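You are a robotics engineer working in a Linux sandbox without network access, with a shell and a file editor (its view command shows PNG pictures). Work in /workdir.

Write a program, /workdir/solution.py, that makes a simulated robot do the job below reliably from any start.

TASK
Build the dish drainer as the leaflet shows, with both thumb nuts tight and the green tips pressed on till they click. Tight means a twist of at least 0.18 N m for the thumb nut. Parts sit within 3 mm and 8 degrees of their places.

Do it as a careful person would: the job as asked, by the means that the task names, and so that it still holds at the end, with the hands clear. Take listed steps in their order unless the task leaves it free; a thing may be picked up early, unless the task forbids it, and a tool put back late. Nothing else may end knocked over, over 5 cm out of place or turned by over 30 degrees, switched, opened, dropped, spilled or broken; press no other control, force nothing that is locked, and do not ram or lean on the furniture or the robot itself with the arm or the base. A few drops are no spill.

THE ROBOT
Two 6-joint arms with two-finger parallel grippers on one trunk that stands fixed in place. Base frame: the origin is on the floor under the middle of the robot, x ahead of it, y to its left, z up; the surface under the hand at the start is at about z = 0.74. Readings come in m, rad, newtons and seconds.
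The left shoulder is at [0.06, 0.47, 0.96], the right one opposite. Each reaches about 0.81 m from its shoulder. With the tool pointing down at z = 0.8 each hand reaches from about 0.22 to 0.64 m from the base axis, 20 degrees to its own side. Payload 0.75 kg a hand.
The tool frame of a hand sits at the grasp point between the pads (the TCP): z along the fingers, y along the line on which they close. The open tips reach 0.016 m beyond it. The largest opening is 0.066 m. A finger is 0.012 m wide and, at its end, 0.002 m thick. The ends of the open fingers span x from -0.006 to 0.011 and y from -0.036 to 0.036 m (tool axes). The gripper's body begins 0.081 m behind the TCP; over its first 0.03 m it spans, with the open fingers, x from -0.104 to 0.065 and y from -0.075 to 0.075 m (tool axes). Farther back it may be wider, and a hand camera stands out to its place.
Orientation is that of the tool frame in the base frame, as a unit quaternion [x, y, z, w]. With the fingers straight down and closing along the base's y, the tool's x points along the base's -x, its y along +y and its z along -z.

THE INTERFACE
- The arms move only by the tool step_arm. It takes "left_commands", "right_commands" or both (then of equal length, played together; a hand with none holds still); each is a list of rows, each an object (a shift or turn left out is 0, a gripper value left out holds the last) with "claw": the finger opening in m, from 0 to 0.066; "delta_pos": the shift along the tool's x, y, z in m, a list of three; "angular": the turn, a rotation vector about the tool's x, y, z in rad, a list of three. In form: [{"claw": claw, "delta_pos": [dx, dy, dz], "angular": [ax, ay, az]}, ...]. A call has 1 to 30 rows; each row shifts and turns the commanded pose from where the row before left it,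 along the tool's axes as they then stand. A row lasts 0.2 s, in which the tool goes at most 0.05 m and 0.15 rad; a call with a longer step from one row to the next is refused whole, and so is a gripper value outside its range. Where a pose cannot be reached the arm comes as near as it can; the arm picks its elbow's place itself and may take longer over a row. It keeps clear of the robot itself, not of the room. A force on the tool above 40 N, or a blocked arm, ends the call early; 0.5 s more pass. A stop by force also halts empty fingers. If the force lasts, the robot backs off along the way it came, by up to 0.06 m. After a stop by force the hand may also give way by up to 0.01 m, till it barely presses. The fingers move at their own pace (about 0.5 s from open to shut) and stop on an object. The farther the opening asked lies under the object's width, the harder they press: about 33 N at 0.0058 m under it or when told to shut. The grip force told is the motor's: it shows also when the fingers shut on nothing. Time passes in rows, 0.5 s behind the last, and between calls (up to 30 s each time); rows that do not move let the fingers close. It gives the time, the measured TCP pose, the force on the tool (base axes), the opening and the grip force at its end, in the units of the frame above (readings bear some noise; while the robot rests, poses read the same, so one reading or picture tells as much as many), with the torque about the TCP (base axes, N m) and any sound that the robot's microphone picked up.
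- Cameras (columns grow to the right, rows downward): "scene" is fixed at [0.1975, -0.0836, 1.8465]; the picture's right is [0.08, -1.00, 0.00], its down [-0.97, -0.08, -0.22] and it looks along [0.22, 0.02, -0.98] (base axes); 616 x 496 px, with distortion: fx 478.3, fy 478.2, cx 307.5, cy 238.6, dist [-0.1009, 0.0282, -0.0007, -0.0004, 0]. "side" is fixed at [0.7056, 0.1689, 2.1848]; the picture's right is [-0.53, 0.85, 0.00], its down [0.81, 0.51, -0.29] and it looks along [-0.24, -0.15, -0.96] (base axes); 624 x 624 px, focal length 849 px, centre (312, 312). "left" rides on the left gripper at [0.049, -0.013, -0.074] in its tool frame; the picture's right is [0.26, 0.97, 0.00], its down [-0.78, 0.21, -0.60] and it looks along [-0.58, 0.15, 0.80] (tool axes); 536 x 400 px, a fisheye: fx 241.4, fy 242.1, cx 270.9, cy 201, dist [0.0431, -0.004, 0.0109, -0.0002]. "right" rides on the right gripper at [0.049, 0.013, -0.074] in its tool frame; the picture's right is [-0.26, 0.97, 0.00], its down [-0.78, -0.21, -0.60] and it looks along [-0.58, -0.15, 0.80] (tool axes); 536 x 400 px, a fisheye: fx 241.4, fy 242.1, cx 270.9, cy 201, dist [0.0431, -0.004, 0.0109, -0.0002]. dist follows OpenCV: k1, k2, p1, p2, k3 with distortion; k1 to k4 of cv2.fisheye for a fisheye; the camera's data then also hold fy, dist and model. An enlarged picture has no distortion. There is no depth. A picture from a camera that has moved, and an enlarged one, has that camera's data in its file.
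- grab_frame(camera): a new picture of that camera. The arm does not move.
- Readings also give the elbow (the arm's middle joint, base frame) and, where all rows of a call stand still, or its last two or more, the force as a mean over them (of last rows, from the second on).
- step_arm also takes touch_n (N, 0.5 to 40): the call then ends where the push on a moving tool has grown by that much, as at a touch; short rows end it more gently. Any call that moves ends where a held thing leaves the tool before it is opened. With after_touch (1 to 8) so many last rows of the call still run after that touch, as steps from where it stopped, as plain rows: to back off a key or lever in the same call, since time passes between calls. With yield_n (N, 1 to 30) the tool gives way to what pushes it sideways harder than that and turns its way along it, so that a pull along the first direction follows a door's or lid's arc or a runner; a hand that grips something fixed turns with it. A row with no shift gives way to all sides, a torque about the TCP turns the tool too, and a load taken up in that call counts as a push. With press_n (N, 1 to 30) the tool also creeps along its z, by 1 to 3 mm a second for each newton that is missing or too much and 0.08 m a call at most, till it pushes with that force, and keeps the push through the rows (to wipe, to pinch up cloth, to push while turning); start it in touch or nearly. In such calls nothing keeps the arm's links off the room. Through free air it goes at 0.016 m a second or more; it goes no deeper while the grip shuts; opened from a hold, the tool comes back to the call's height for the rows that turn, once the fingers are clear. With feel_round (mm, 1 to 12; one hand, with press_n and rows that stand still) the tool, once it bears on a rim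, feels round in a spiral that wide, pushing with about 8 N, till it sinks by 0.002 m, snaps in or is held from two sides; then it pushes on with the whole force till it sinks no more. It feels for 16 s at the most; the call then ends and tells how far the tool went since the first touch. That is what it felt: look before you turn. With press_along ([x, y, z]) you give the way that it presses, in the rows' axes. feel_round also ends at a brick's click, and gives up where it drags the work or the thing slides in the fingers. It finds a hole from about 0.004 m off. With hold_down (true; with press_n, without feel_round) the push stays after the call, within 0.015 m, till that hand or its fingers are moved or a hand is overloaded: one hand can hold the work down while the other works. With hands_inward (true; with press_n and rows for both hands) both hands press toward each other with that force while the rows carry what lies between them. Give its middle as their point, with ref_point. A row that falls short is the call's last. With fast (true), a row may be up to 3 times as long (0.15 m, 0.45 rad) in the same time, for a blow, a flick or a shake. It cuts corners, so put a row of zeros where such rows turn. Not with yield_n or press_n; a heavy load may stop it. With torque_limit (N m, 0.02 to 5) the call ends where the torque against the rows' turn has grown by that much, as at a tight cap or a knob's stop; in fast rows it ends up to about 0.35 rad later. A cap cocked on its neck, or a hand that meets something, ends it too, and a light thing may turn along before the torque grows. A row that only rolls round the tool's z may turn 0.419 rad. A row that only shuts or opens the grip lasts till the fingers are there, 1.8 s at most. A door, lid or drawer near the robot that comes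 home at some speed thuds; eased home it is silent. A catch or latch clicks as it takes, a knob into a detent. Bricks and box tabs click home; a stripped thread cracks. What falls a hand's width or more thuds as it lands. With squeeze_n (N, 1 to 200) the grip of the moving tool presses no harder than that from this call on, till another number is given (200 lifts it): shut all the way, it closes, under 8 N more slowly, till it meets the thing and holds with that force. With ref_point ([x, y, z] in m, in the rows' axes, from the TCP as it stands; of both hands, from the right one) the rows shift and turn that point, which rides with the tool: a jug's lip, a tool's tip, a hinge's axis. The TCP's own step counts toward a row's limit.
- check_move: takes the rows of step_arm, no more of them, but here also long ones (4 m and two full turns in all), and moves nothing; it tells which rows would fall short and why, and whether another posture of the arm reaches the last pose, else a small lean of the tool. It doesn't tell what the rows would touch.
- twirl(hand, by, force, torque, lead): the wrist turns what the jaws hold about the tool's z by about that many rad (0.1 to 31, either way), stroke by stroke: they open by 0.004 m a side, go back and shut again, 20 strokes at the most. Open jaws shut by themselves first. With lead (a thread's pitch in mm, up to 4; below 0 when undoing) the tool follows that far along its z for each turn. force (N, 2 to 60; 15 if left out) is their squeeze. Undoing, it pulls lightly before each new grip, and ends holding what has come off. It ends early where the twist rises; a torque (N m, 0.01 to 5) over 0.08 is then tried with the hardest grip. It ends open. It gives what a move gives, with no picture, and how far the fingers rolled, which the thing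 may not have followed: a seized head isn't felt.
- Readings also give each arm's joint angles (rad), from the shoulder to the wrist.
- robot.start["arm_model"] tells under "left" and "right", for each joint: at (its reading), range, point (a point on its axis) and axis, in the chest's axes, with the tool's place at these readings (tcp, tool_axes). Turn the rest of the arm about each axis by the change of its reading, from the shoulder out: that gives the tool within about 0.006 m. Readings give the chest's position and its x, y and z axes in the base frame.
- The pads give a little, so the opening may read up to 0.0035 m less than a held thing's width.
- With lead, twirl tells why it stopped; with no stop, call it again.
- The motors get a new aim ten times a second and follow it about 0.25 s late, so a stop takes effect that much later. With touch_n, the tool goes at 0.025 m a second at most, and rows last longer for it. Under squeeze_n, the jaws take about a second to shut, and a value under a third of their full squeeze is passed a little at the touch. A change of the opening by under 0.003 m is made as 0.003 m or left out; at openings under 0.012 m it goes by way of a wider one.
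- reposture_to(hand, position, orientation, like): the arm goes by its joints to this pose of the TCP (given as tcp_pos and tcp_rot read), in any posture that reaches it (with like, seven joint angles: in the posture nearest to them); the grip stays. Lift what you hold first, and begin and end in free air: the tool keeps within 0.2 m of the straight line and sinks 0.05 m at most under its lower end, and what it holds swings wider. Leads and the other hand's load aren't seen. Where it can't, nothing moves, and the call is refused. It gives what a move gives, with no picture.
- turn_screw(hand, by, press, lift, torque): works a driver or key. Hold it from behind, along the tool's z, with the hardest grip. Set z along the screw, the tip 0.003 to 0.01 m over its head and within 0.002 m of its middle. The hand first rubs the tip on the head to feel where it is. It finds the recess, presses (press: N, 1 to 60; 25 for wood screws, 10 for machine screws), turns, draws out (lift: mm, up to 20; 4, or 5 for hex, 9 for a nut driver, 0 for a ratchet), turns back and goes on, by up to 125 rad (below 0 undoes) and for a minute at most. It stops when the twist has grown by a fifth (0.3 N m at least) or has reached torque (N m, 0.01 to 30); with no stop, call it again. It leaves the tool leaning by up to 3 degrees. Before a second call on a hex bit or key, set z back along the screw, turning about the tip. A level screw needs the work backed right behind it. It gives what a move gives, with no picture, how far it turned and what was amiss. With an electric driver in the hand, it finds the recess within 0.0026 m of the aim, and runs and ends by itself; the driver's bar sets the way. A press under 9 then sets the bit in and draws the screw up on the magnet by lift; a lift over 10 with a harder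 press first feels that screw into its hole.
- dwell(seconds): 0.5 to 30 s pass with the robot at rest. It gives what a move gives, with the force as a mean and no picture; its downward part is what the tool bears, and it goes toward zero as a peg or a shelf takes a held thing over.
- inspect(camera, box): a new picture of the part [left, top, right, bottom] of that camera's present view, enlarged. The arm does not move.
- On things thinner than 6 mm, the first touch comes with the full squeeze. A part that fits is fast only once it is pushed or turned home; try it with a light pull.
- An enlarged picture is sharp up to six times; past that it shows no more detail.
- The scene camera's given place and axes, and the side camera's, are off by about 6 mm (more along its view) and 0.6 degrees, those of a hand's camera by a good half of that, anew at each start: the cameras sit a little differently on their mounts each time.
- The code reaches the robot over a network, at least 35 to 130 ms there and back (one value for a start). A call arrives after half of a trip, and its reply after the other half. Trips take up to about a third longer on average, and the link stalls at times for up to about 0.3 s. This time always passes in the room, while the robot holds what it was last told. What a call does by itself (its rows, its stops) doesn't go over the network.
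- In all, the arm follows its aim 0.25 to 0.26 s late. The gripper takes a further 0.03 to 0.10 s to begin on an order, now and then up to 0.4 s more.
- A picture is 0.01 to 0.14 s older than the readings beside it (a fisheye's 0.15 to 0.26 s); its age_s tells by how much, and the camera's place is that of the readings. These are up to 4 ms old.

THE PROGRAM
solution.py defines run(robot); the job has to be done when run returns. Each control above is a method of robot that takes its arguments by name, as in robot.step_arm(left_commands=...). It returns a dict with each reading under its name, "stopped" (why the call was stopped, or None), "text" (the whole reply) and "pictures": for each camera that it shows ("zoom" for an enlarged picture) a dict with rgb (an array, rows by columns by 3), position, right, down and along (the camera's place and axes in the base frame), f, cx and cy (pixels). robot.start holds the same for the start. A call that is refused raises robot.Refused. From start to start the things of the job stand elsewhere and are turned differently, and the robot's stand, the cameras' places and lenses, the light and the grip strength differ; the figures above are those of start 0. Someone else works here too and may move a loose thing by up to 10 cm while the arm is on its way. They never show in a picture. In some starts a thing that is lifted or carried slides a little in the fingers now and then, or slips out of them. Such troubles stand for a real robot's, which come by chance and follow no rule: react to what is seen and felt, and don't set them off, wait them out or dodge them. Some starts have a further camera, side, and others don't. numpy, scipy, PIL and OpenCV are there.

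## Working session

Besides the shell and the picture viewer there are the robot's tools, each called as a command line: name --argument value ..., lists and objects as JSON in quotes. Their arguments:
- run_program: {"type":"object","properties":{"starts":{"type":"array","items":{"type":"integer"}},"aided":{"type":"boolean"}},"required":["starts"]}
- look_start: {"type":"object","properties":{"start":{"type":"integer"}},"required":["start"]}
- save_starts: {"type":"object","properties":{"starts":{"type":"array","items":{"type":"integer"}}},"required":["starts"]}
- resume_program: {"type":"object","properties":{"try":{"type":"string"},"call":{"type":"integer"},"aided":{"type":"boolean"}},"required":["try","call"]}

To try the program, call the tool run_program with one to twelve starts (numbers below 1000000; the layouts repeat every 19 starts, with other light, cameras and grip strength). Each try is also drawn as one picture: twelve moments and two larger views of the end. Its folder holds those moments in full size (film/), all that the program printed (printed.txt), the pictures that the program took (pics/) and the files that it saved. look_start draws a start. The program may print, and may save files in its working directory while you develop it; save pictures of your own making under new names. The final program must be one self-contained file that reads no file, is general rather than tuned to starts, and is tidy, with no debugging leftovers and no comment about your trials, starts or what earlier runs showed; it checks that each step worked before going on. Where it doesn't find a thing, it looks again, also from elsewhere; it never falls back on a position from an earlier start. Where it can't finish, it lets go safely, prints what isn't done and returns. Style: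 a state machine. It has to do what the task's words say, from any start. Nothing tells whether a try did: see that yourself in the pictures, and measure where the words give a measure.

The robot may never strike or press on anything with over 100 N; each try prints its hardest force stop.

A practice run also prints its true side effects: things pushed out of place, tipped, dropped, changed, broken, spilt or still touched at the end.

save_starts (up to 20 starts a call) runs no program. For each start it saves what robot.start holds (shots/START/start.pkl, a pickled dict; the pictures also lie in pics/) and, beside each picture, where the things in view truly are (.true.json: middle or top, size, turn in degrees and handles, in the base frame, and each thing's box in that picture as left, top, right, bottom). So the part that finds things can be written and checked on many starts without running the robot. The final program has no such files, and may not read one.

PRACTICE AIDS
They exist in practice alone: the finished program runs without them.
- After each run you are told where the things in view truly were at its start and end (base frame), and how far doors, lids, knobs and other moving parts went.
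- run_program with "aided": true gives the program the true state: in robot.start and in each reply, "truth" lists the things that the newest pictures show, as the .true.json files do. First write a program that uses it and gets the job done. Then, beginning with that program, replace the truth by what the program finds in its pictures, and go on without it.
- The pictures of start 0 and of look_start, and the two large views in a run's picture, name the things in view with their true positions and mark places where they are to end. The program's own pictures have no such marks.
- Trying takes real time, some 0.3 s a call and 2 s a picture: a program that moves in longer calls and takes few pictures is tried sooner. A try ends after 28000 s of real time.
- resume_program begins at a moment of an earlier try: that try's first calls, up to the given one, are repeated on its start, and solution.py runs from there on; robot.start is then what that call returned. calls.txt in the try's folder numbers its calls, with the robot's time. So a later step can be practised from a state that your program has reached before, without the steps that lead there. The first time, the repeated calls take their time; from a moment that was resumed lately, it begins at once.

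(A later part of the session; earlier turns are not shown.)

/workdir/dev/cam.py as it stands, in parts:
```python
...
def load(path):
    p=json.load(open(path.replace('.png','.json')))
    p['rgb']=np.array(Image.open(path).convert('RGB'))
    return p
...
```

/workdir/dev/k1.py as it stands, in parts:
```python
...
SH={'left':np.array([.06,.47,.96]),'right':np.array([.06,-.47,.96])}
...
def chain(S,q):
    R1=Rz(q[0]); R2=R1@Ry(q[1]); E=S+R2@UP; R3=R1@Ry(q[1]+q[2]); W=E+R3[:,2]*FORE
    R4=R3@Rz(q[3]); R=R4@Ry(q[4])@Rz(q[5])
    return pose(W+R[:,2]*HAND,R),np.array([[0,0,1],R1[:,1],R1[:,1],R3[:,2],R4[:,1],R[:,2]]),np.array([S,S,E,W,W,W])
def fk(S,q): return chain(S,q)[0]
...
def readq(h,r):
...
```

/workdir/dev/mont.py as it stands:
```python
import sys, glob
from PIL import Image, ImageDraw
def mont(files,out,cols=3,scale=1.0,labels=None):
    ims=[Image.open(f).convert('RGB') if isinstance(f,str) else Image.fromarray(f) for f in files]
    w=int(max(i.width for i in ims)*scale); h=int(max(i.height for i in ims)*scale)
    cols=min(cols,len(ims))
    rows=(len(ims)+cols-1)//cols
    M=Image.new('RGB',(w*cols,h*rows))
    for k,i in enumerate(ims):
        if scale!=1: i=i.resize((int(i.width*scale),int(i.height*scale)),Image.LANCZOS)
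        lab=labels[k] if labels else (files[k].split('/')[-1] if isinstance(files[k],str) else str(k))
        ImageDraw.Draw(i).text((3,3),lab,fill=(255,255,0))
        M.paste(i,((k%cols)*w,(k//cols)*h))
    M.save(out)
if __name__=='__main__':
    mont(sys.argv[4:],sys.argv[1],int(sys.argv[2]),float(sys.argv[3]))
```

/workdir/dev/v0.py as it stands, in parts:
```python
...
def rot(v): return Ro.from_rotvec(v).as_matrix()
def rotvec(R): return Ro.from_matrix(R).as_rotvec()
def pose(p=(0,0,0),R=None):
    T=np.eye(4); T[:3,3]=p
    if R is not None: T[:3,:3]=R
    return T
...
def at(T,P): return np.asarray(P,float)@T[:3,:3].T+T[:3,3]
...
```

View /workdir/pics/m.png

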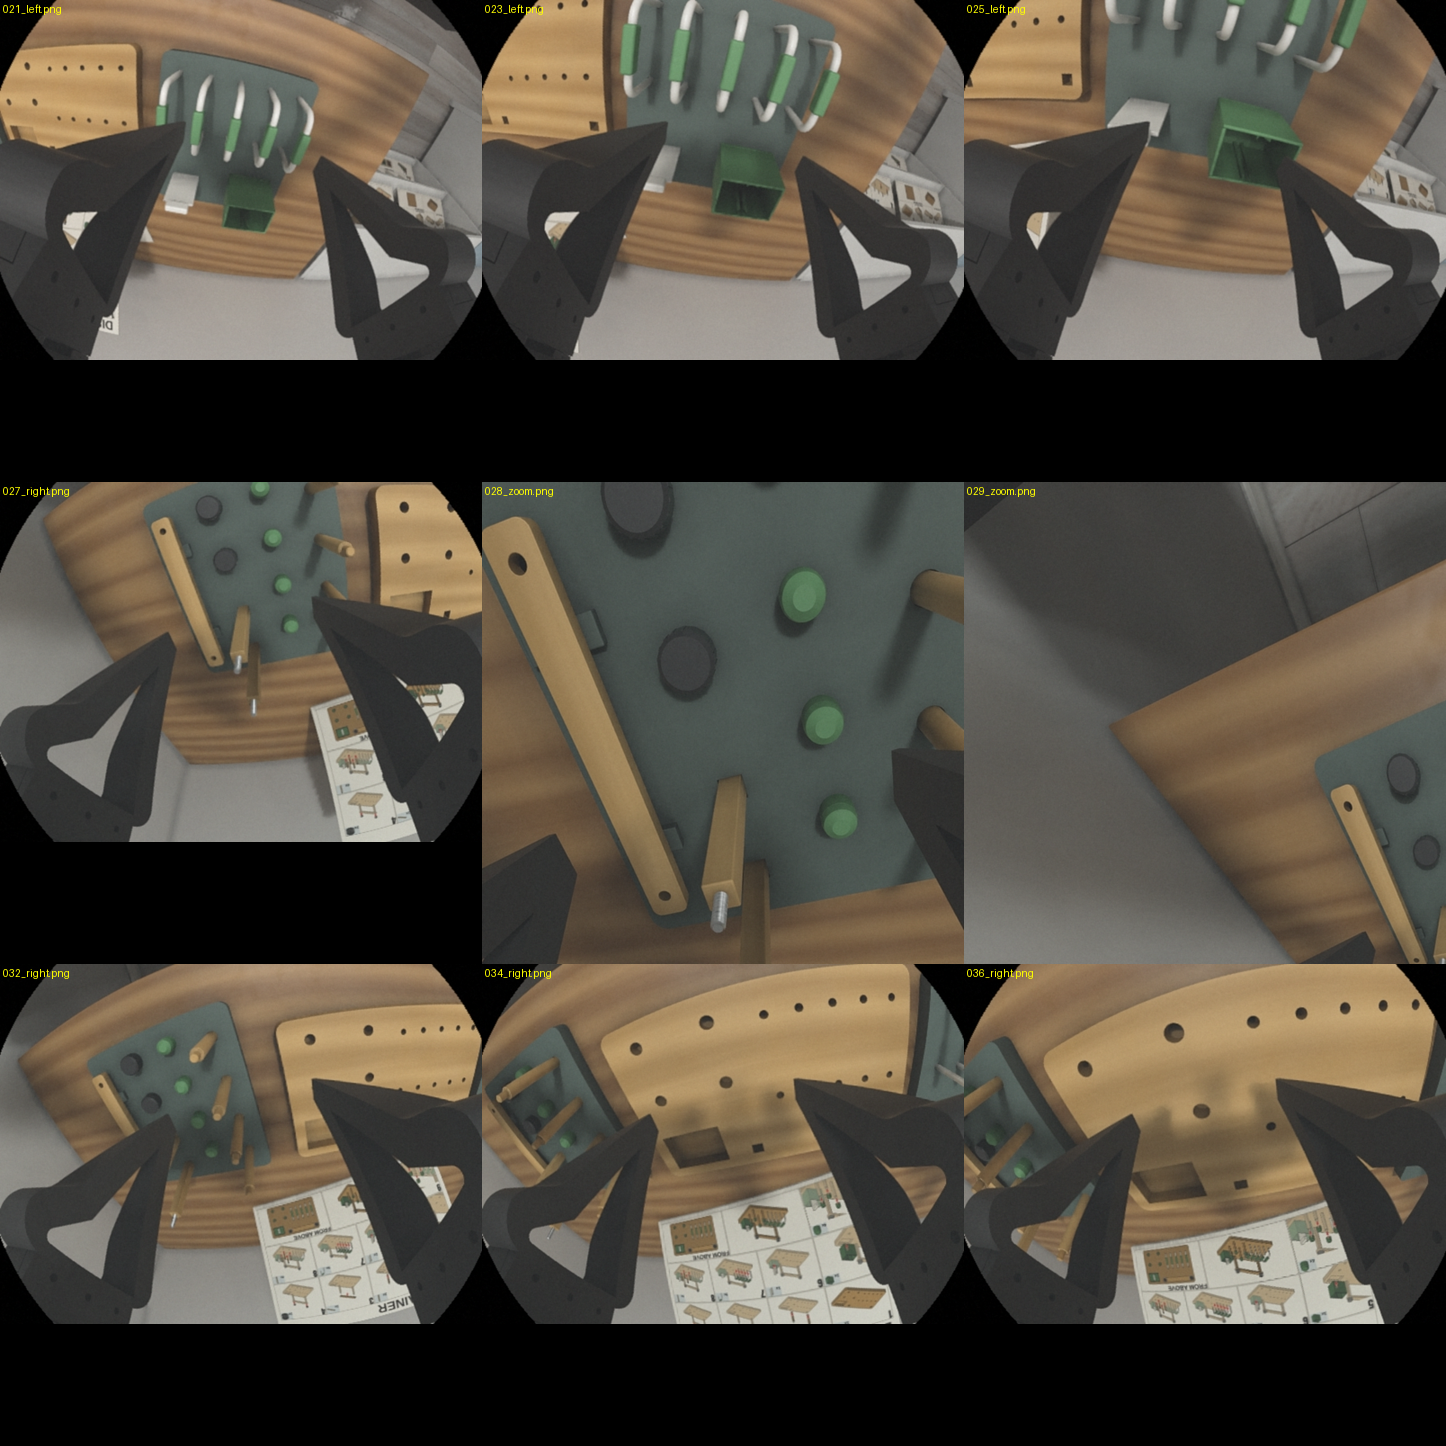

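View /workdir/pics/m2.png

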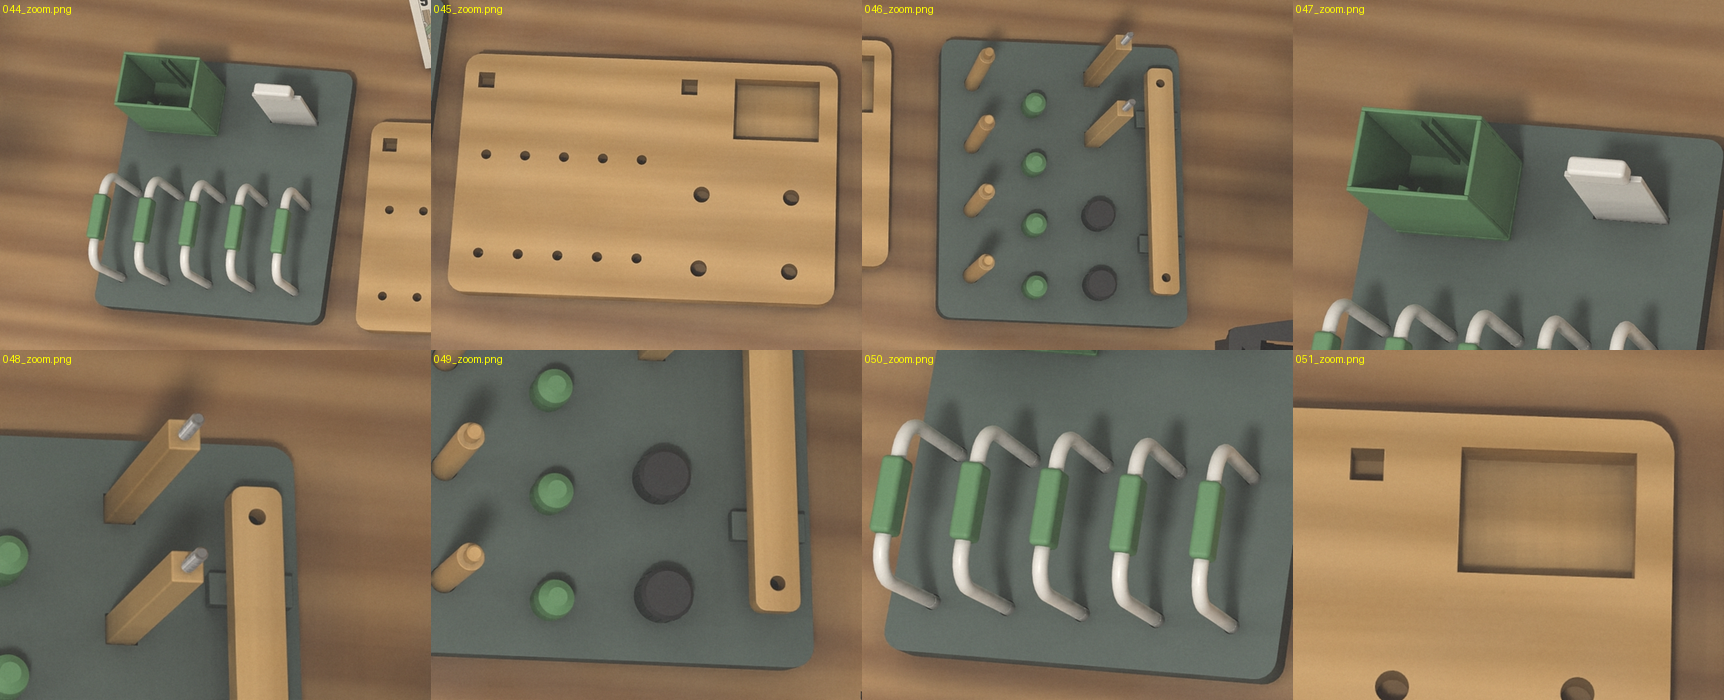

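View /workdir/pics/leaf.png

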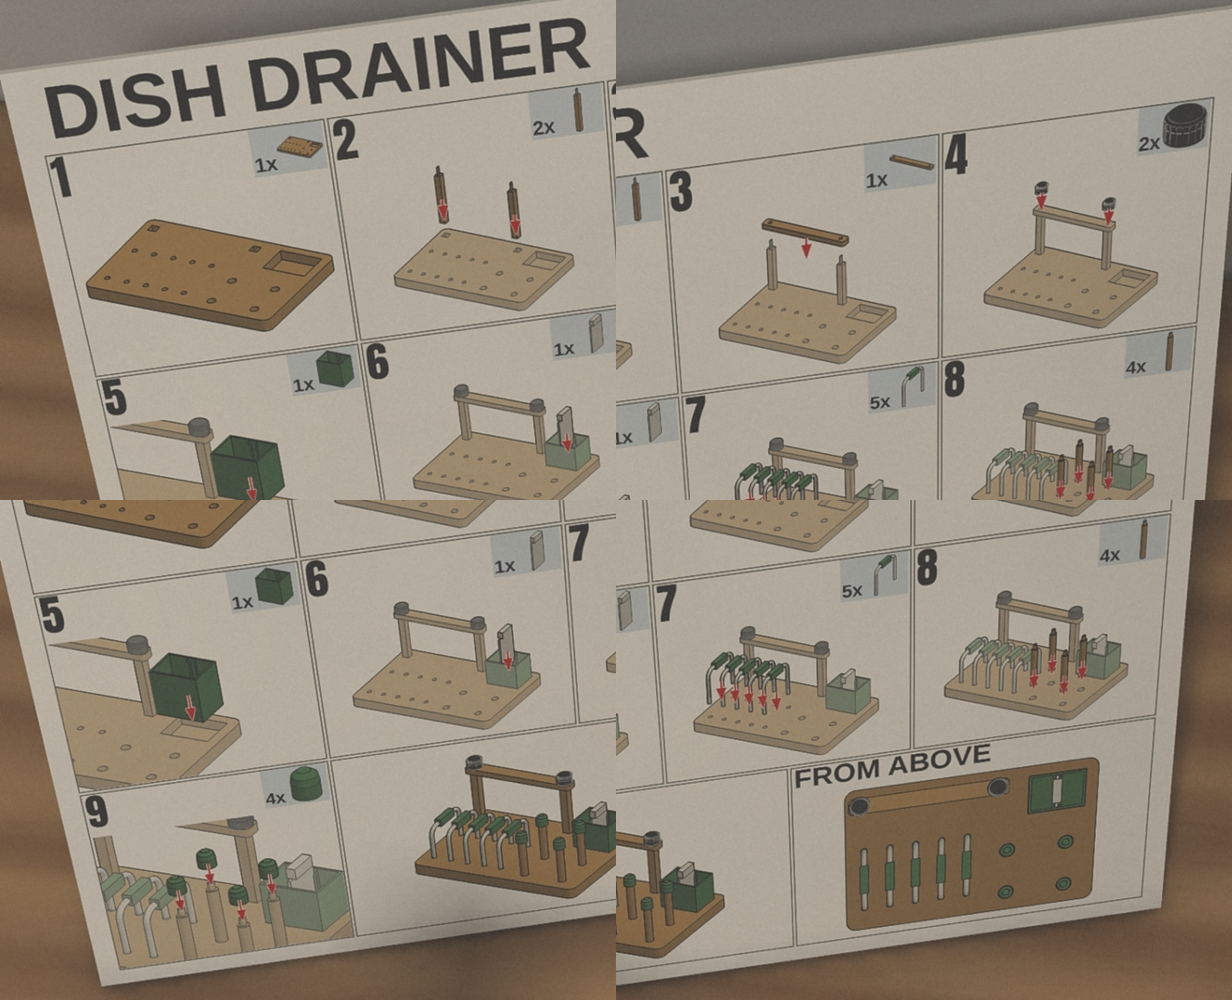

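```bash
cd /workdir; python3 -c "
import pickle,numpy as np
np.set_printoptions(precision=1,suppress=True,linewidth=200,formatter={'float':lambda x:'%6.1f'%x})
D=pickle.load(open('runs/006_start0/sys.pkl','rb'))
for t,c,q,res,F in D[:66]: print('%5.1f'%t,c*1e3,q*1e3)
"
```

```text
  7.7 [   2.0    6.0   -6.0    3.0    3.0    3.0] [   2.0    5.0   -5.8   -2.4    3.3   -1.3]
  8.7 [   4.0   12.0  -12.0    6.0    6.0    6.0] [   2.3   15.2  -14.7   -3.2    6.2    6.4]
  9.8 [   6.0   18.0  -18.0    9.0    9.0    9.0] [   4.7   15.3  -15.0   -3.0    6.5    9.1]
 10.8 [   8.0   24.0  -24.0   12.0   12.0   12.0] [   8.1   22.6  -22.0   -1.6   11.9   11.5]
 11.9 [  10.0   30.0  -30.0   15.0   15.0   15.0] [   8.8   29.8  -31.0    2.5   19.8   17.2]
 12.9 [  10.0   30.0  -30.0   15.0   15.0   15.0] [   9.3   30.5  -32.8    2.4   20.5   17.5]
 13.9 [  10.0   30.0  -30.0   15.0   15.0   15.0] [   9.3   31.0  -33.2    2.4   20.6   17.5]
 15.0 [  10.0   30.0  -30.0   15.0   15.0   15.0] [   9.4   31.1  -33.3    2.4   20.5   17.5]
 16.0 [  11.0   33.0  -33.0   16.5   16.5   16.5] [  10.7   33.6  -33.1    2.6   20.3   18.0]
 17.1 [  12.0   36.0  -36.0   18.0   18.0   18.0] [  10.9   35.1  -33.8    8.9   20.5   18.3]
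 18.1 [  13.0   39.0  -39.0   19.5   19.5   19.5] [  10.7   36.3  -34.9    9.3   21.4   18.2]
 19.2 [  14.0   42.0  -42.0   21.0   21.0   21.0] [  12.4   39.7  -36.8    8.7   20.2   18.2]
 20.2 [  15.0   45.0  -45.0   22.5   22.5   22.5] [  13.8   41.1  -38.0    8.2   20.4   19.1]
 21.2 [  16.0   48.0  -48.0   24.0   24.0   24.0] [  13.8   43.4  -39.9   14.2   20.3   25.7]
 22.3 [  15.0   45.0  -45.0   22.5   22.5   22.5] [  13.9   44.0  -41.0   14.2   21.5   25.7]
 23.3 [  14.0   42.0  -42.0   21.0   21.0   21.0] [  14.0   44.4  -44.1   10.5   23.9   27.2]
 24.4 [  13.0   39.0  -39.0   19.5   19.5   19.5] [  14.1   45.0  -44.9   10.0   25.7   27.4]
 25.4 [  12.0   36.0  -36.0   18.0   18.0   18.0] [  13.9   45.1  -45.0   10.2   25.6   26.1]
 26.4 [  11.0   33.0  -33.0   16.5   16.5   16.5] [  13.5   45.1  -45.0   10.0   25.6   25.9]
 27.5 [  10.0   30.0  -30.0   15.0   15.0   15.0] [  12.5   44.9  -36.1    8.7   16.5   18.2]
 28.5 [   9.0   27.0  -27.0   13.5   13.5   13.5] [  10.8   44.3  -33.9    8.7   16.8   16.3]
 29.6 [   8.0   24.0  -24.0   12.0   12.0   12.0] [   8.9   44.2  -33.8    8.5   16.3   14.4]
 30.6 [   7.0   21.0  -21.0   10.5   10.5   10.5] [   7.3   44.2  -33.5    8.6   16.2   13.1]
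 31.6 [   6.0   18.0  -18.0    9.0    9.0    9.0] [   5.6   43.3  -27.8    2.2   13.5   11.0]
 32.7 [   5.0   15.0  -15.0    7.5    7.5    7.5] [   5.9   42.8  -26.4    0.7   12.4   11.3]
 33.8 [   4.0   12.0  -12.0    6.0    6.0    6.0] [   5.8   42.1  -25.7    0.7   12.6   11.2]
 34.8 [   3.0    9.0   -9.0    4.5    4.5    4.5] [   2.6   39.1  -20.2    1.3   11.7   10.6]
 35.8 [   2.0    6.0   -6.0    3.0    3.0    3.0] [   2.7   33.9  -14.3    0.5    7.8    2.2]
 36.9 [   1.0    3.0   -3.0    1.5    1.5    1.5] [  -0.4   31.2  -13.4   -6.8    7.5   -1.0]
 37.9 [   0.0    0.0   -0.0    0.0   -0.0    0.0] [  -0.4   31.0  -13.3   -6.8   10.0   -1.0]
 39.0 [   0.0    0.0   -0.0    0.0   -0.0    0.0] [  -0.1   30.0  -12.9   -8.4    8.5   -0.7]
 40.0 [   0.0    0.0   -0.0    0.0   -0.0    0.0] [  -0.1   29.6  -12.4   -8.9    8.0   -0.6]
 41.0 [   0.5    1.5   -1.5    0.8    0.7    0.8] [  -0.1   28.2  -11.6   -8.7    7.1   -0.7]
 42.1 [   1.0    3.0   -3.0    1.5    1.5    1.5] [  -0.2   27.9  -11.6   -8.8    7.4   -0.7]
 43.1 [   1.5    4.5   -4.5    2.3    2.2    2.3] [   1.9   27.8  -11.5   -9.0    5.7    0.8]
 44.2 [   2.0    6.0   -6.0    3.0    3.0    3.0] [   1.9   27.7  -11.5   -9.0    5.1    0.8]
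 45.2 [   2.5    7.5   -7.5    3.8    3.7    3.8] [   2.8   26.8  -10.5   -9.8    4.3    2.4]
 46.2 [   3.0    9.0   -9.0    4.5    4.5    4.5] [   2.8   26.7  -10.9   -9.3    3.8    2.4]
 47.3 [   3.5   10.5  -10.5    5.3    5.2    5.3] [   3.0   26.4  -11.2   -2.0    4.4    0.6]
 48.3 [   4.0   12.0  -12.0    6.0    6.0    6.0] [   3.2   26.6  -12.3   -2.5    4.6    0.7]
 49.4 [   4.5   13.5  -13.5    6.8    6.7    6.8] [   3.0   26.4  -12.3   -2.0    4.4    0.6]
 50.4 [   5.0   15.0  -15.0    7.5    7.5    7.5] [   3.3   25.8  -12.7   -2.3    4.6    0.7]
 51.5 [   5.5   16.5  -16.5    8.3    8.2    8.3] [   3.6   25.7  -15.8   -2.3   11.3    9.4]
 52.5 [   6.0   18.0  -18.0    9.0    9.0    9.0] [   3.8   26.0  -17.0   -2.2   11.9    9.5]
 53.5 [   6.5   19.5  -19.5    9.8    9.7    9.8] [   4.1   26.0  -17.2   -2.0   11.9    9.6]
 54.6 [   7.0   21.0  -21.0   10.5   10.5   10.5] [   6.2   26.0  -17.6   -1.8   11.7   11.6]
 55.6 [   7.5   22.5  -22.5   11.3   11.2   11.3] [   6.3   25.8  -17.9   -1.7   11.8   11.7]
 56.7 [   8.0   24.0  -24.0   12.0   12.0   12.0] [   6.9   25.9  -23.2   -1.9   12.0   13.9]
 57.7 [   8.5   25.5  -25.5   12.8   12.7   12.8] [   7.4   26.2  -24.3   -1.7   12.5   14.1]
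 58.8 [   9.0   27.0  -27.0   13.5   13.5   13.5] [   7.0   26.1  -28.2    5.0   16.3   13.3]
 59.8 [   9.5   28.5  -28.5   14.3   14.2   14.3] [   6.9   26.5  -29.2    5.0   16.7   13.3]
 60.8 [  10.0   30.0  -30.0   15.0   15.0   15.0] [   7.7   28.1  -29.4    5.1   16.5   12.8]
 61.9 [  10.5   31.5  -31.5   15.8   15.7   15.8] [   8.8   27.9  -29.1    5.7   16.3   13.2]
 62.9 [  11.0   33.0  -33.0   16.5   16.5   16.5] [   8.8   28.4  -29.9    5.7   16.7   13.2]
 64.0 [  11.5   34.5  -34.5   17.3   17.2   17.3] [   8.9   29.0  -30.4    5.8   16.8   13.2]
 65.2 [  12.0   36.0  -36.0   18.0   18.0   18.0] [  11.4   34.4  -36.3    5.1   22.3   14.9]
 66.2 [   4.0   12.0  -12.0    6.0    6.0    6.0] [   5.3   35.0  -27.0    2.7   17.2   10.8]
 67.3 [   4.0   12.0  -12.0    6.0    6.0    6.0] [   5.2   34.6  -26.5    2.7   17.1   10.8]
 68.3 [   4.0   12.0  -12.0    6.0    6.0    6.0] [   4.9   33.9  -26.0    2.9   17.1   10.6]
 69.3 [  12.0   36.0  -36.0   18.0   18.0   18.0] [  12.9   33.8  -31.1    3.2   20.1   16.0]
 70.4 [  12.0   36.0  -36.0   18.0   18.0   18.0] [  13.0   34.0  -31.2    3.3   19.9   16.1]
 71.4 [  12.0   36.0  -36.0   18.0   18.0   18.0] [  13.1   34.0  -31.3    3.3   19.8   16.1]
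 72.5 [  -0.0   -0.0   -0.0    0.0   -0.0    0.0] [   0.5   29.1  -14.3   -3.3   11.6   -0.9]
 73.5 [  12.0   36.0  -36.0   18.0   18.0   18.0] [  10.7   34.0  -34.7    9.3   19.6   13.6]
 74.6 [  -0.0   -0.0   -0.0    0.0   -0.0    0.0] [   1.2   32.0  -18.6   -5.1   15.1   -1.3]
 75.6 [  12.0   36.0  -36.0   18.0   18.0   18.0] [  11.6   32.9  -33.0    6.7   19.7   13.4]
```

```bash
cd /workdir; python3 dev/a2.py 2>&1 | grep -v "^   0" | cut -c1-260; python3 - <<'E'
import pickle,json,glob
import numpy as np
for s in range(19):
    t=json.load(open(f'shots/{s}/pics/000_scene.true.json'))['things']
    b=[x for x in t if 'base' in x['name']]
    print(s,[(x['centre'],x['yaw'],x['size'][:2]) for x in b],end=' | ' if s%2==0 else '\n')
E
```

```text
0 left 36 fk-read [ 0.01 -0.01  0.19 -0.02 -0.01  0.  ] [0.25 0.24 0.38 0.06 0.06 0.07] mount [ 48.34 -12.85 -74.2  -31.15 -24.02  72.41] [0.21 0.23 0.16 0.06 0.05 0.05]
   1 rms [0.34 0.26 0.37 0.06 0.1  0.07] dq [ 1.11  0.47 -1.1  -2.17 -1.25 -0.54] mount [-4.1  -0.1  -1.48] [-0.34  0.06  0.1 ] sag [-0.03  0.28 -0.33 -0.34] 
   2 rms [0.32 0.27 0.37 0.06 0.1  0.07] dq [ 1.11  0.57 -1.12 -2.18 -1.27 -0.57] mount [-4.12  0.   -1.57] [-0.33  0.06  0.09] sag [-0.04  0.28 -0.32 -0.35] [-0.03 -0.01  0.01  0.04 -0.02  0.04]
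0 right 36 fk-read [-0.03  0.05 -0.03 -0.   -0.   -0.01] [0.29 0.3  0.32 0.06 0.06 0.06] mount [ 48.44  13.09 -73.81 -25.69 -33.41 100.79] [0.27 0.24 0.17 0.06 0.06 0.05]
   1 rms [0.26 0.33 0.29 0.07 0.08 0.07] dq [ 0.97  0.02  1.19 -2.7   0.04  0.21] mount [1.26 1.39 5.66] [ 0.09 -0.21 -0.17] sag [ 0.03 -0.37 -0.37  0.81] 
   2 rms [0.25 0.3  0.28 0.07 0.08 0.07] dq [ 0.96 -0.08  1.24 -2.7   0.04  0.24] mount [1.21 1.31 5.77] [ 0.09 -0.2  -0.17] sag [ 0.04 -0.37 -0.37  0.88] [ 0.03  0.02 -0.01  0.05  0.02  0.47]
1 left 36 fk-read [ 0.02  0.02 -0.06  0.    0.01 -0.  ] [0.26 0.29 0.45 0.07 0.06 0.06] mount [ 48.69 -12.89 -74.34 -31.22 -23.94  72.47] [0.15 0.19 0.13 0.06 0.06 0.05]
   1 rms [0.35 0.37 0.22 0.09 0.1  0.05] dq [-0.71 -0.25  0.92  3.84 -1.89  3.53] mount [-0.82  0.43 -1.29] [-0.14 -0.01 -0.03] sag [ 0.02 -0.19  0.09  0.  ] 
   2 rms [0.34 0.36 0.18 0.1  0.09 0.06] dq [-0.72 -0.2   1.01  3.83 -1.91  3.5 ] mount [-0.86  0.46 -1.35] [-0.13 -0.01 -0.03] sag [ 0.02 -0.21  0.13 -0.06] [-0.01 -0.01  0.02  0.1  -0.01  0.02]
1 right 36 fk-read [ 0.07 -0.08  0.04 -0.01  0.02 -0.02] [0.29 0.25 0.34 0.06 0.06 0.06] mount [ 48.67  12.55 -73.82 -25.72 -33.31 100.84] [0.29 0.26 0.18 0.07 0.07 0.05]
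   1 rms [0.55 0.57 1.43 0.28 0.23 0.12] dq [-0.39  1.01  4.38 -0.05  1.82 -0.85] mount [1.94 1.71 3.76] [-0.33 -0.14 -0.09] sag [-0.01 -1.44 -0.99  0.57] 
   2 rms [0.52 0.55 1.43 0.27 0.23 0.12] dq [-0.37  0.95  4.85 -0.05  1.84 -0.79] mount [1.87 1.6  3.91] [-0.32 -0.15 -0.1 ] sag [-0.01 -1.56 -1.07  0.66] [-0.01  0.06 -0.02 -0.03  0.05  0.29]
3 left 36 fk-read [ 0.01  0.02  0.04 -0.01 -0.01 -0.  ] [0.21 0.27 0.32 0.05 0.06 0.06] mount [ 48.57 -13.01 -74.28 -31.13 -24.02  72.5 ] [0.21 0.14 0.14 0.05 0.05 0.04]
   1 rms [0.31 0.22 0.24 0.04 0.08 0.04] dq [ 0.38  0.08  0.11 -2.52  0.29  0.12] mount [ 3.7 -1.5  0.1] [-0.24  0.13  0.07] sag [ 0.    0.05 -0.15 -0.22] 
   2 rms [0.3  0.22 0.24 0.04 0.08 0.04] dq [ 0.38  0.12  0.1  -2.52  0.28  0.1 ] mount [ 3.68 -1.45  0.09] [-0.24  0.13  0.07] sag [-0.    0.04 -0.13 -0.18] [-0.02 -0.    0.01  0.07 -0.02  0.  ]
3 right 36 fk-read [ 0.01  0.14 -0.02  0.   -0.01 -0.  ] [0.28 0.31 0.36 0.06 0.06 0.06] mount [ 48.39  12.69 -73.79 -25.65 -33.41 100.86] [0.26 0.26 0.18 0.05 0.06 0.05]
   1 rms [0.39 0.63 0.55 0.12 0.18 0.1 ] dq [ 1.55  0.33  0.44 -3.02 -0.98 -0.91] mount [-1.67 -2.39 -2.26] [-0.   -0.08 -0.09] sag [ 0.03 -0.23 -0.71  0.68] 
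   2 rms [0.39 0.62 0.51 0.12 0.17 0.09] dq [ 1.57  0.27  0.35 -3.01 -0.95 -0.84] mount [-1.64 -2.44 -2.12] [-0.02 -0.08 -0.09] sag [ 0.03 -0.2  -0.71  0.68] [ 0.03 -0.01 -0.01  0.24  0.04  0.02]
0 [([0.457, 0.007, 0.752], -87.0, [0.34, 0.22])] | 1 [([0.4, 0.015, 0.752], -92.0, [0.34, 0.22])]
2 [([0.4, 0.008, 0.752], -83.0, [0.34, 0.22])] | 3 [([0.466, 0.003, 0.752], -91.0, [0.34, 0.22])]
4 [([0.448, 0.014, 0.752], -93.0, [0.34, 0.22])] | 5 [([0.45, 0.0, 0.752], -95.0, [0.34, 0.22])]
6 [([0.443, -0.111, 0.752], -89.0, [0.34, 0.22])] | 7 [([0.447, -0.104, 0.752], -94.0, [0.34, 0.22])]
8 [([0.45, -0.046, 0.752], -83.0, [0.34, 0.22])] | 9 [([0.416, 0.001, 0.752], -93.0, [0.34, 0.22])]
10 [([0.449, -0.042, 0.752], -93.0, [0.34, 0.22])] | 11 [([0.456, -0.05, 0.752], -95.0, [0.34, 0.22])]
12 [([0.424, -0.002, 0.752], -96.0, [0.34, 0.22])] | 13 [([0.436, 0.008, 0.752], -93.0, [0.34, 0.22])]
14 [([0.481, 0.002, 0.752], -97.0, [0.34, 0.22])] | 15 [([0.517, -0.037, 0.752], -88.0, [0.34, 0.22])]
16 [([0.402, 0.003, 0.752], -97.0, [0.34, 0.22])] | 17 [([0.415, -0.054, 0.752], -89.0, [0.34, 0.22])]
18 [([0.5, -0.042, 0.752], -98.0, [0.34, 0.22])] | 
```

View /workdir/pics/all6.png

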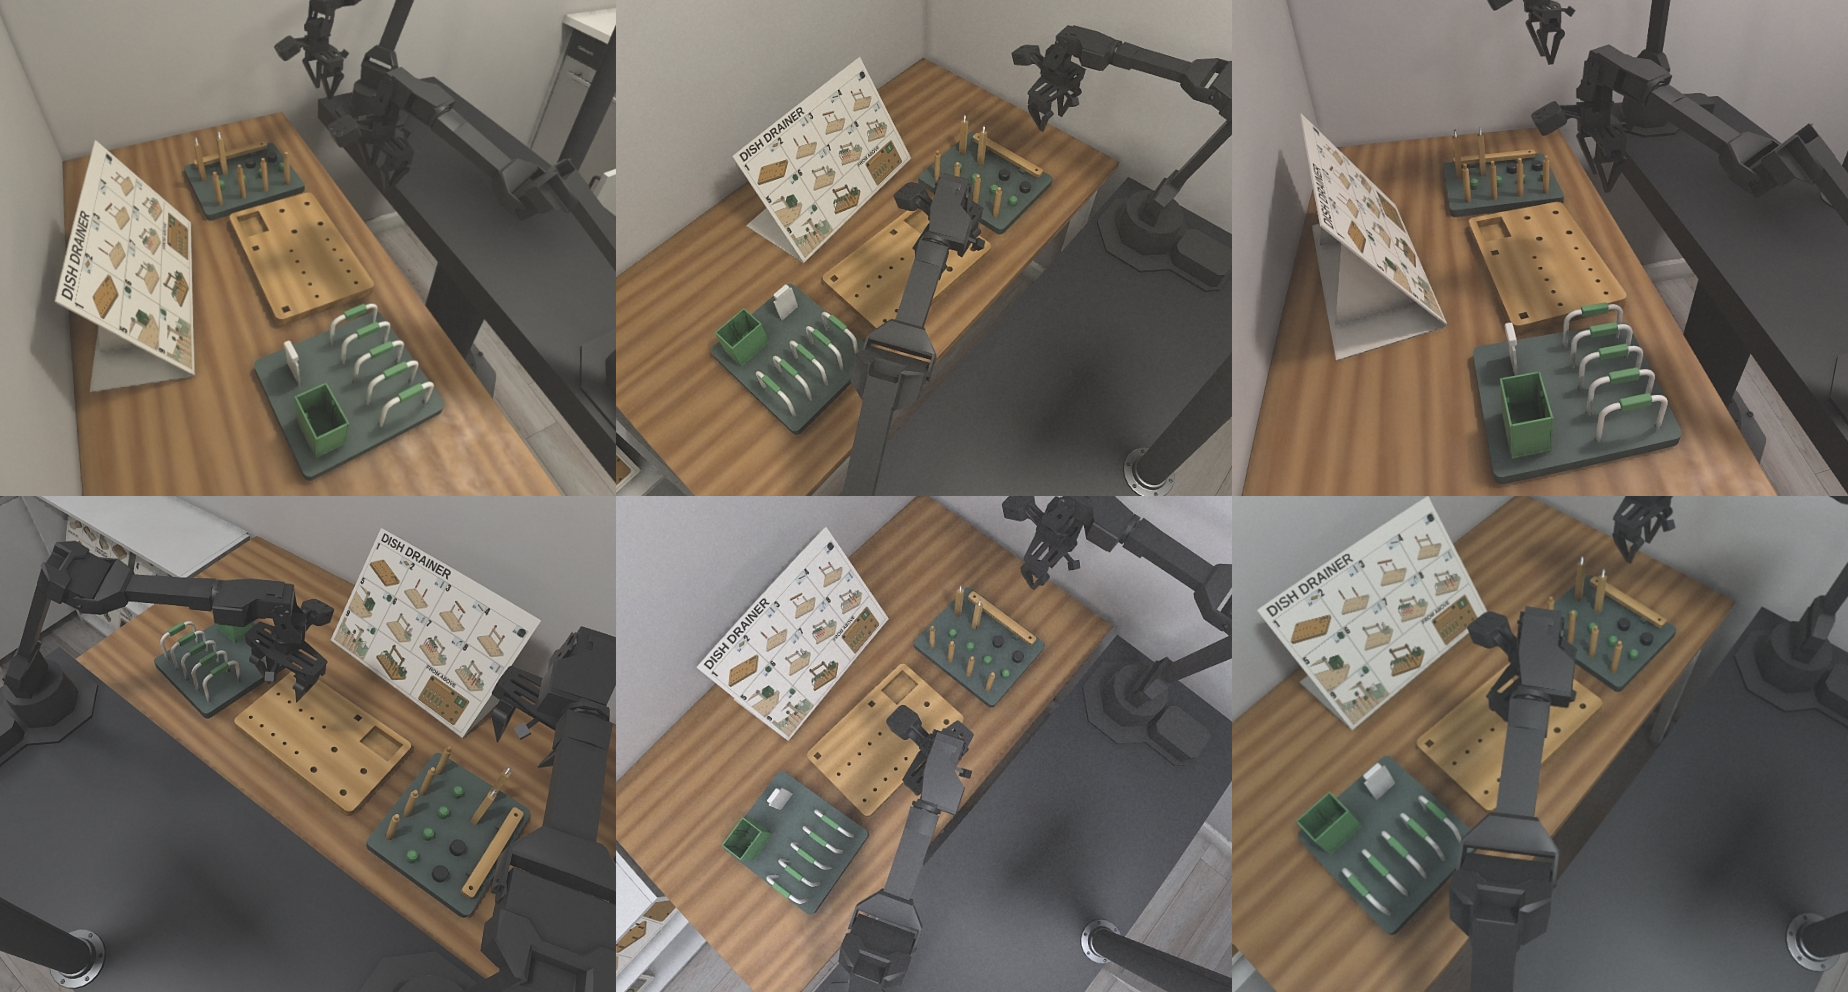

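```bash
cd /workdir; cat dev/a1.py | head -40; cat > dev/a4.py <<'E'
import sys; sys.path.insert(0,'dev')
from k1 import *
from scipy.optimize import least_squares
out=pickle.load(open('dev/a1.pkl','rb'))
MO={'left':pose(np.array([48.5,-12.9,-74.2])*1e-3,rot(np.radians([-31.17,-24,72.45]))),'right':pose(np.array([48.5,12.9,-73.9])*1e-3,rot(np.radians([-25.7,-33.4,100.83])))}
for (st,h),D in out.items():
    log=[l for l in pickle.load(open(f'runs/005_start{st}/log.pkl','rb')) if l[0]=='cal' and l[1]==h]
    for d,l in zip(D,log): d['qq']=readq(h,l[3])
    Q=np.array([d['qq'] for d in D]); dQ=np.vstack([np.zeros(6),np.diff(Q,axis=0)]); qm=Q.mean(0)
    sg=np.zeros_like(Q)
    for i in range(1,len(Q)): sg[i]=np.where(np.abs(dQ[i])>.01,np.sign(dQ[i]),sg[i-1])
    def res(x,mode):
        r=[]
        for d,s in zip(D,sg):
            q=d['qq']; dq=x[:6].copy(); T,A,P=chain(SH[h],q)
            if 's' in mode:
                ms=[((P[1]+P[2])/2,1.,2),((P[2]+P[4])/2,.8,3),(P[4]+(T[:3,3]-P[4])*.45,.9,6)]
                dq+=x[15:21]*np.array([sum(m*9.8*A[j]@np.cross(c-P[j],[0,0,-1]) for c,m,k in ms if j<k) for j in range(6)])
            if 'g' in mode: dq+=x[21:27]*(q-qm)
            if 'c' in mode: dq+=x[27:33]*(q-qm)**2
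            if 'b' in mode: dq+=x[33:39]*s
            C=pose(x[12:15]*[1,1,0],rot([0,0,x[14]]))@fk(SH[h],q+dq)@MO[h]@pose(x[6:9],rot(x[9:12]))
            tip=np.array([0,0,.12])
            r+=[(at(C,tip)-at(d['camtrue'],tip))*1e3,np.degrees(rotvec(C[:3,:3]@d['camtrue'][:3,:3].T))*3]
        pr=x/np.r_[[.06]*6,[.003]*3,[.005]*3,.001,.001,.01,[.01]*6,[.03]*12,[.003]*6]
        return np.r_[np.concatenate(r),pr*.3]
    print(st,h,'q spread',Q.std(0))
    for mode in('','s','g','gc','sb','sgc','sgcb'):
        s=least_squares(res,np.zeros(39),args=(mode,),x_scale=.01,loss='soft_l1',f_scale=.6)
        r=s.fun[:-39].reshape(-1,6)/[1,1,1,3,3,3]
        print('  %5s'%mode,np.median(np.abs(r),0)*1.48,'max %.1f'%np.abs(r[:,:3]).max(),*([s.x[15:21]*1e3,s.x[21:27]*1e3,s.x[33:]*1e3] if mode=='sgcb' else []))
E
python3 dev/a4.py
```

```text
import sys; sys.path.insert(0,'dev')
from v0 import *
from mont import mont
E=base_model(); rng=np.random.default_rng(0)
out={}
for st,(bx,by,yaw) in {0:(.457,.007,-87.2),1:(.4,.015,-92),3:(.466,.003,-91)}.items():
    L=pickle.load(open(f'runs/005_start{st}/log.pkl','rb'))
    TB=pose((bx,by,.765),rot([0,0,np.radians(yaw)]))
    ims=[];last={}
    for l in L:
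        if l[0]!='cal': continue
        h=l[1]; v=View(l[2])
        T,g,n,rms=search(v,E,last.get(h,TB),rng,30)
        if g>.4*n: last[h]=T
        Tt=pose(l[3][h+'_tcp_pos'],Ro.from_quat(l[3][h+'_tcp_rot']).as_matrix())
        camtrue=TB@inv(T)@v.T
        tooltrue=TB@inv(T)@Tt
        out.setdefault((st,h),[]).append(dict(q=np.array(l[3][h+'_joint angles']),T=Tt,cam=v.T,camtrue=camtrue,g=g,n=n,rms=rms,F=l[3][h+'_wrist_force'],M=l[3][h+'_ft_torque'],cmd=l[5],seen=T))
        if st==1 and len(out[(st,h)])<=20: print(h,g,n,'%.2f'%rms,(tooltrue[:3,3]-Tt[:3,3])*1e3,np.degrees(rotvec(tooltrue[:3,:3]@Tt[:3,:3].T)),'tool',np.degrees(rotvec(Tt[:3,:3].T@tooltrue[:3,:3])))
        ims.append(draw(v,E,T))
    if st==1: mont(ims[::12],'pics/m.png',3)
pickle.dump(out,open('dev/a1.pkl','wb'))
0 left q spread [0.05 0.07 0.15 0.11 0.16 0.7 ]
        [0.24 0.18 0.26 0.05 0.08 0.07] max 1.2
      s [0.23 0.18 0.26 0.04 0.08 0.07] max 1.2
      g [0.25 0.19 0.26 0.05 0.08 0.07] max 1.2
     gc [0.25 0.18 0.24 0.04 0.08 0.06] max 1.3
     sb [0.27 0.2  0.17 0.05 0.07 0.07] max 1.3
    sgc [0.23 0.17 0.22 0.06 0.06 0.05] max 1.2
   sgcb [0.23 0.17 0.2  0.06 0.06 0.05] max 1.2 [ 0.    1.35  5.29  0.76 -3.08 -0.  ] [-3.61 -0.41 12.52  4.56  7.36 -0.35] [-0.    0.1  -0.09 -0.18 -0.1  -0.34]
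0 right q spread [0.07 0.18 0.37 0.21 0.31 0.74]
        [0.28 0.54 0.27 0.09 0.08 0.06] max 1.0
      s [0.31 0.41 0.26 0.09 0.08 0.05] max 0.8
      g [0.25 0.39 0.15 0.1  0.07 0.05] max 1.0
     gc [0.26 0.36 0.24 0.07 0.08 0.06] max 0.8
     sb [0.35 0.34 0.22 0.09 0.08 0.04] max 0.8
    sgc [0.26 0.28 0.22 0.07 0.08 0.06] max 0.8
   sgcb [0.28 0.26 0.19 0.07 0.08 0.06] max 0.8 [-0.    2.08 -7.11 -4.3   2.41 -0.  ] [-3.07 -9.53 -1.48  1.72 -5.63 -0.65] [-0.09 -0.01 -0.14 -0.33 -0.1  -0.19]
1 left q spread [0.05 0.08 0.15 0.11 0.16 0.7 ]
        [0.38 0.49 0.18 0.11 0.1  0.08] max 0.9
      s [0.45 0.49 0.16 0.12 0.1  0.07] max 0.8
      g [0.38 0.52 0.15 0.11 0.1  0.07] max 0.9
     gc [0.32 0.49 0.15 0.12 0.11 0.06] max 0.8
     sb [0.37 0.49 0.19 0.12 0.11 0.08] max 0.8
    sgc [0.32 0.46 0.14 0.12 0.1  0.06] max 0.8
   sgcb [0.31 0.46 0.15 0.12 0.12 0.07] max 0.9 [-0.    3.65 -7.2   2.08  6.3   0.  ] [ -2.57 -12.51   4.29   2.04   5.66   0.31] [ 0.11  0.04 -0.19 -0.15 -0.02  0.12]
1 right q spread [0.07 0.19 0.37 0.21 0.31 0.74]
        [0.41 0.42 0.44 0.08 0.19 0.14] max 10.0
      s [0.37 0.27 0.43 0.09 0.15 0.13] max 9.6
      g [0.37 0.33 0.51 0.08 0.2  0.1 ] max 10.0
     gc [0.38 0.36 0.24 0.09 0.16 0.07] max 9.0
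     sb [0.45 0.25 0.38 0.09 0.13 0.13] max 9.5
    sgc [0.39 0.27 0.2  0.08 0.15 0.07] max 8.9
   sgcb [0.36 0.23 0.2  0.09 0.14 0.06] max 8.8 [  0.    11.41 -19.13  -2.27   3.32  -0.  ] [-12.37 -61.11  -1.08  13.7    1.28  -2.39] [ 0.12  0.04 -0.11 -0.25 -0.27  0.62]
3 left q spread [0.05 0.07 0.15 0.11 0.16 0.7 ]
        [0.31 0.23 0.23 0.04 0.08 0.05] max 0.6
      s [0.28 0.24 0.22 0.05 0.09 0.05] max 0.6
      g [0.3  0.23 0.23 0.05 0.08 0.04] max 0.6
     gc [0.31 0.19 0.25 0.04 0.08 0.04] max 0.6
     sb [0.27 0.23 0.24 0.05 0.08 0.05] max 0.6
    sgc [0.29 0.2  0.19 0.05 0.07 0.05] max 0.6
   sgcb [0.26 0.19 0.17 0.05 0.07 0.04] max 0.5 [ 0.    0.72  3.77  4.39 -4.04 -0.  ] [-4.92  1.43  8.47  7.05  4.92 -0.11] [ 0.02  0.06 -0.04 -0.35  0.07 -0.37]
3 right q spread [0.07 0.19 0.37 0.21 0.31 0.74]
        [0.33 0.48 0.45 0.07 0.2  0.12] max 2.1
      s [0.37 0.43 0.46 0.06 0.2  0.1 ] max 2.1
      g [0.39 0.42 0.36 0.11 0.21 0.09] max 2.2
     gc [0.3  0.44 0.36 0.1  0.18 0.07] max 2.1
     sb [0.37 0.42 0.38 0.06 0.21 0.09] max 2.0
    sgc [0.34 0.44 0.26 0.1  0.17 0.07] max 2.0
   sgcb [0.32 0.41 0.24 0.09 0.18 0.07] max 2.0 [-0.   -0.62 -2.33  1.13 -1.03 -0.  ] [ 0.06  4.87  2.3  12.39 -0.96  0.77] [-0.47  0.07  0.06 -0.6   0.15  0.07]
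```

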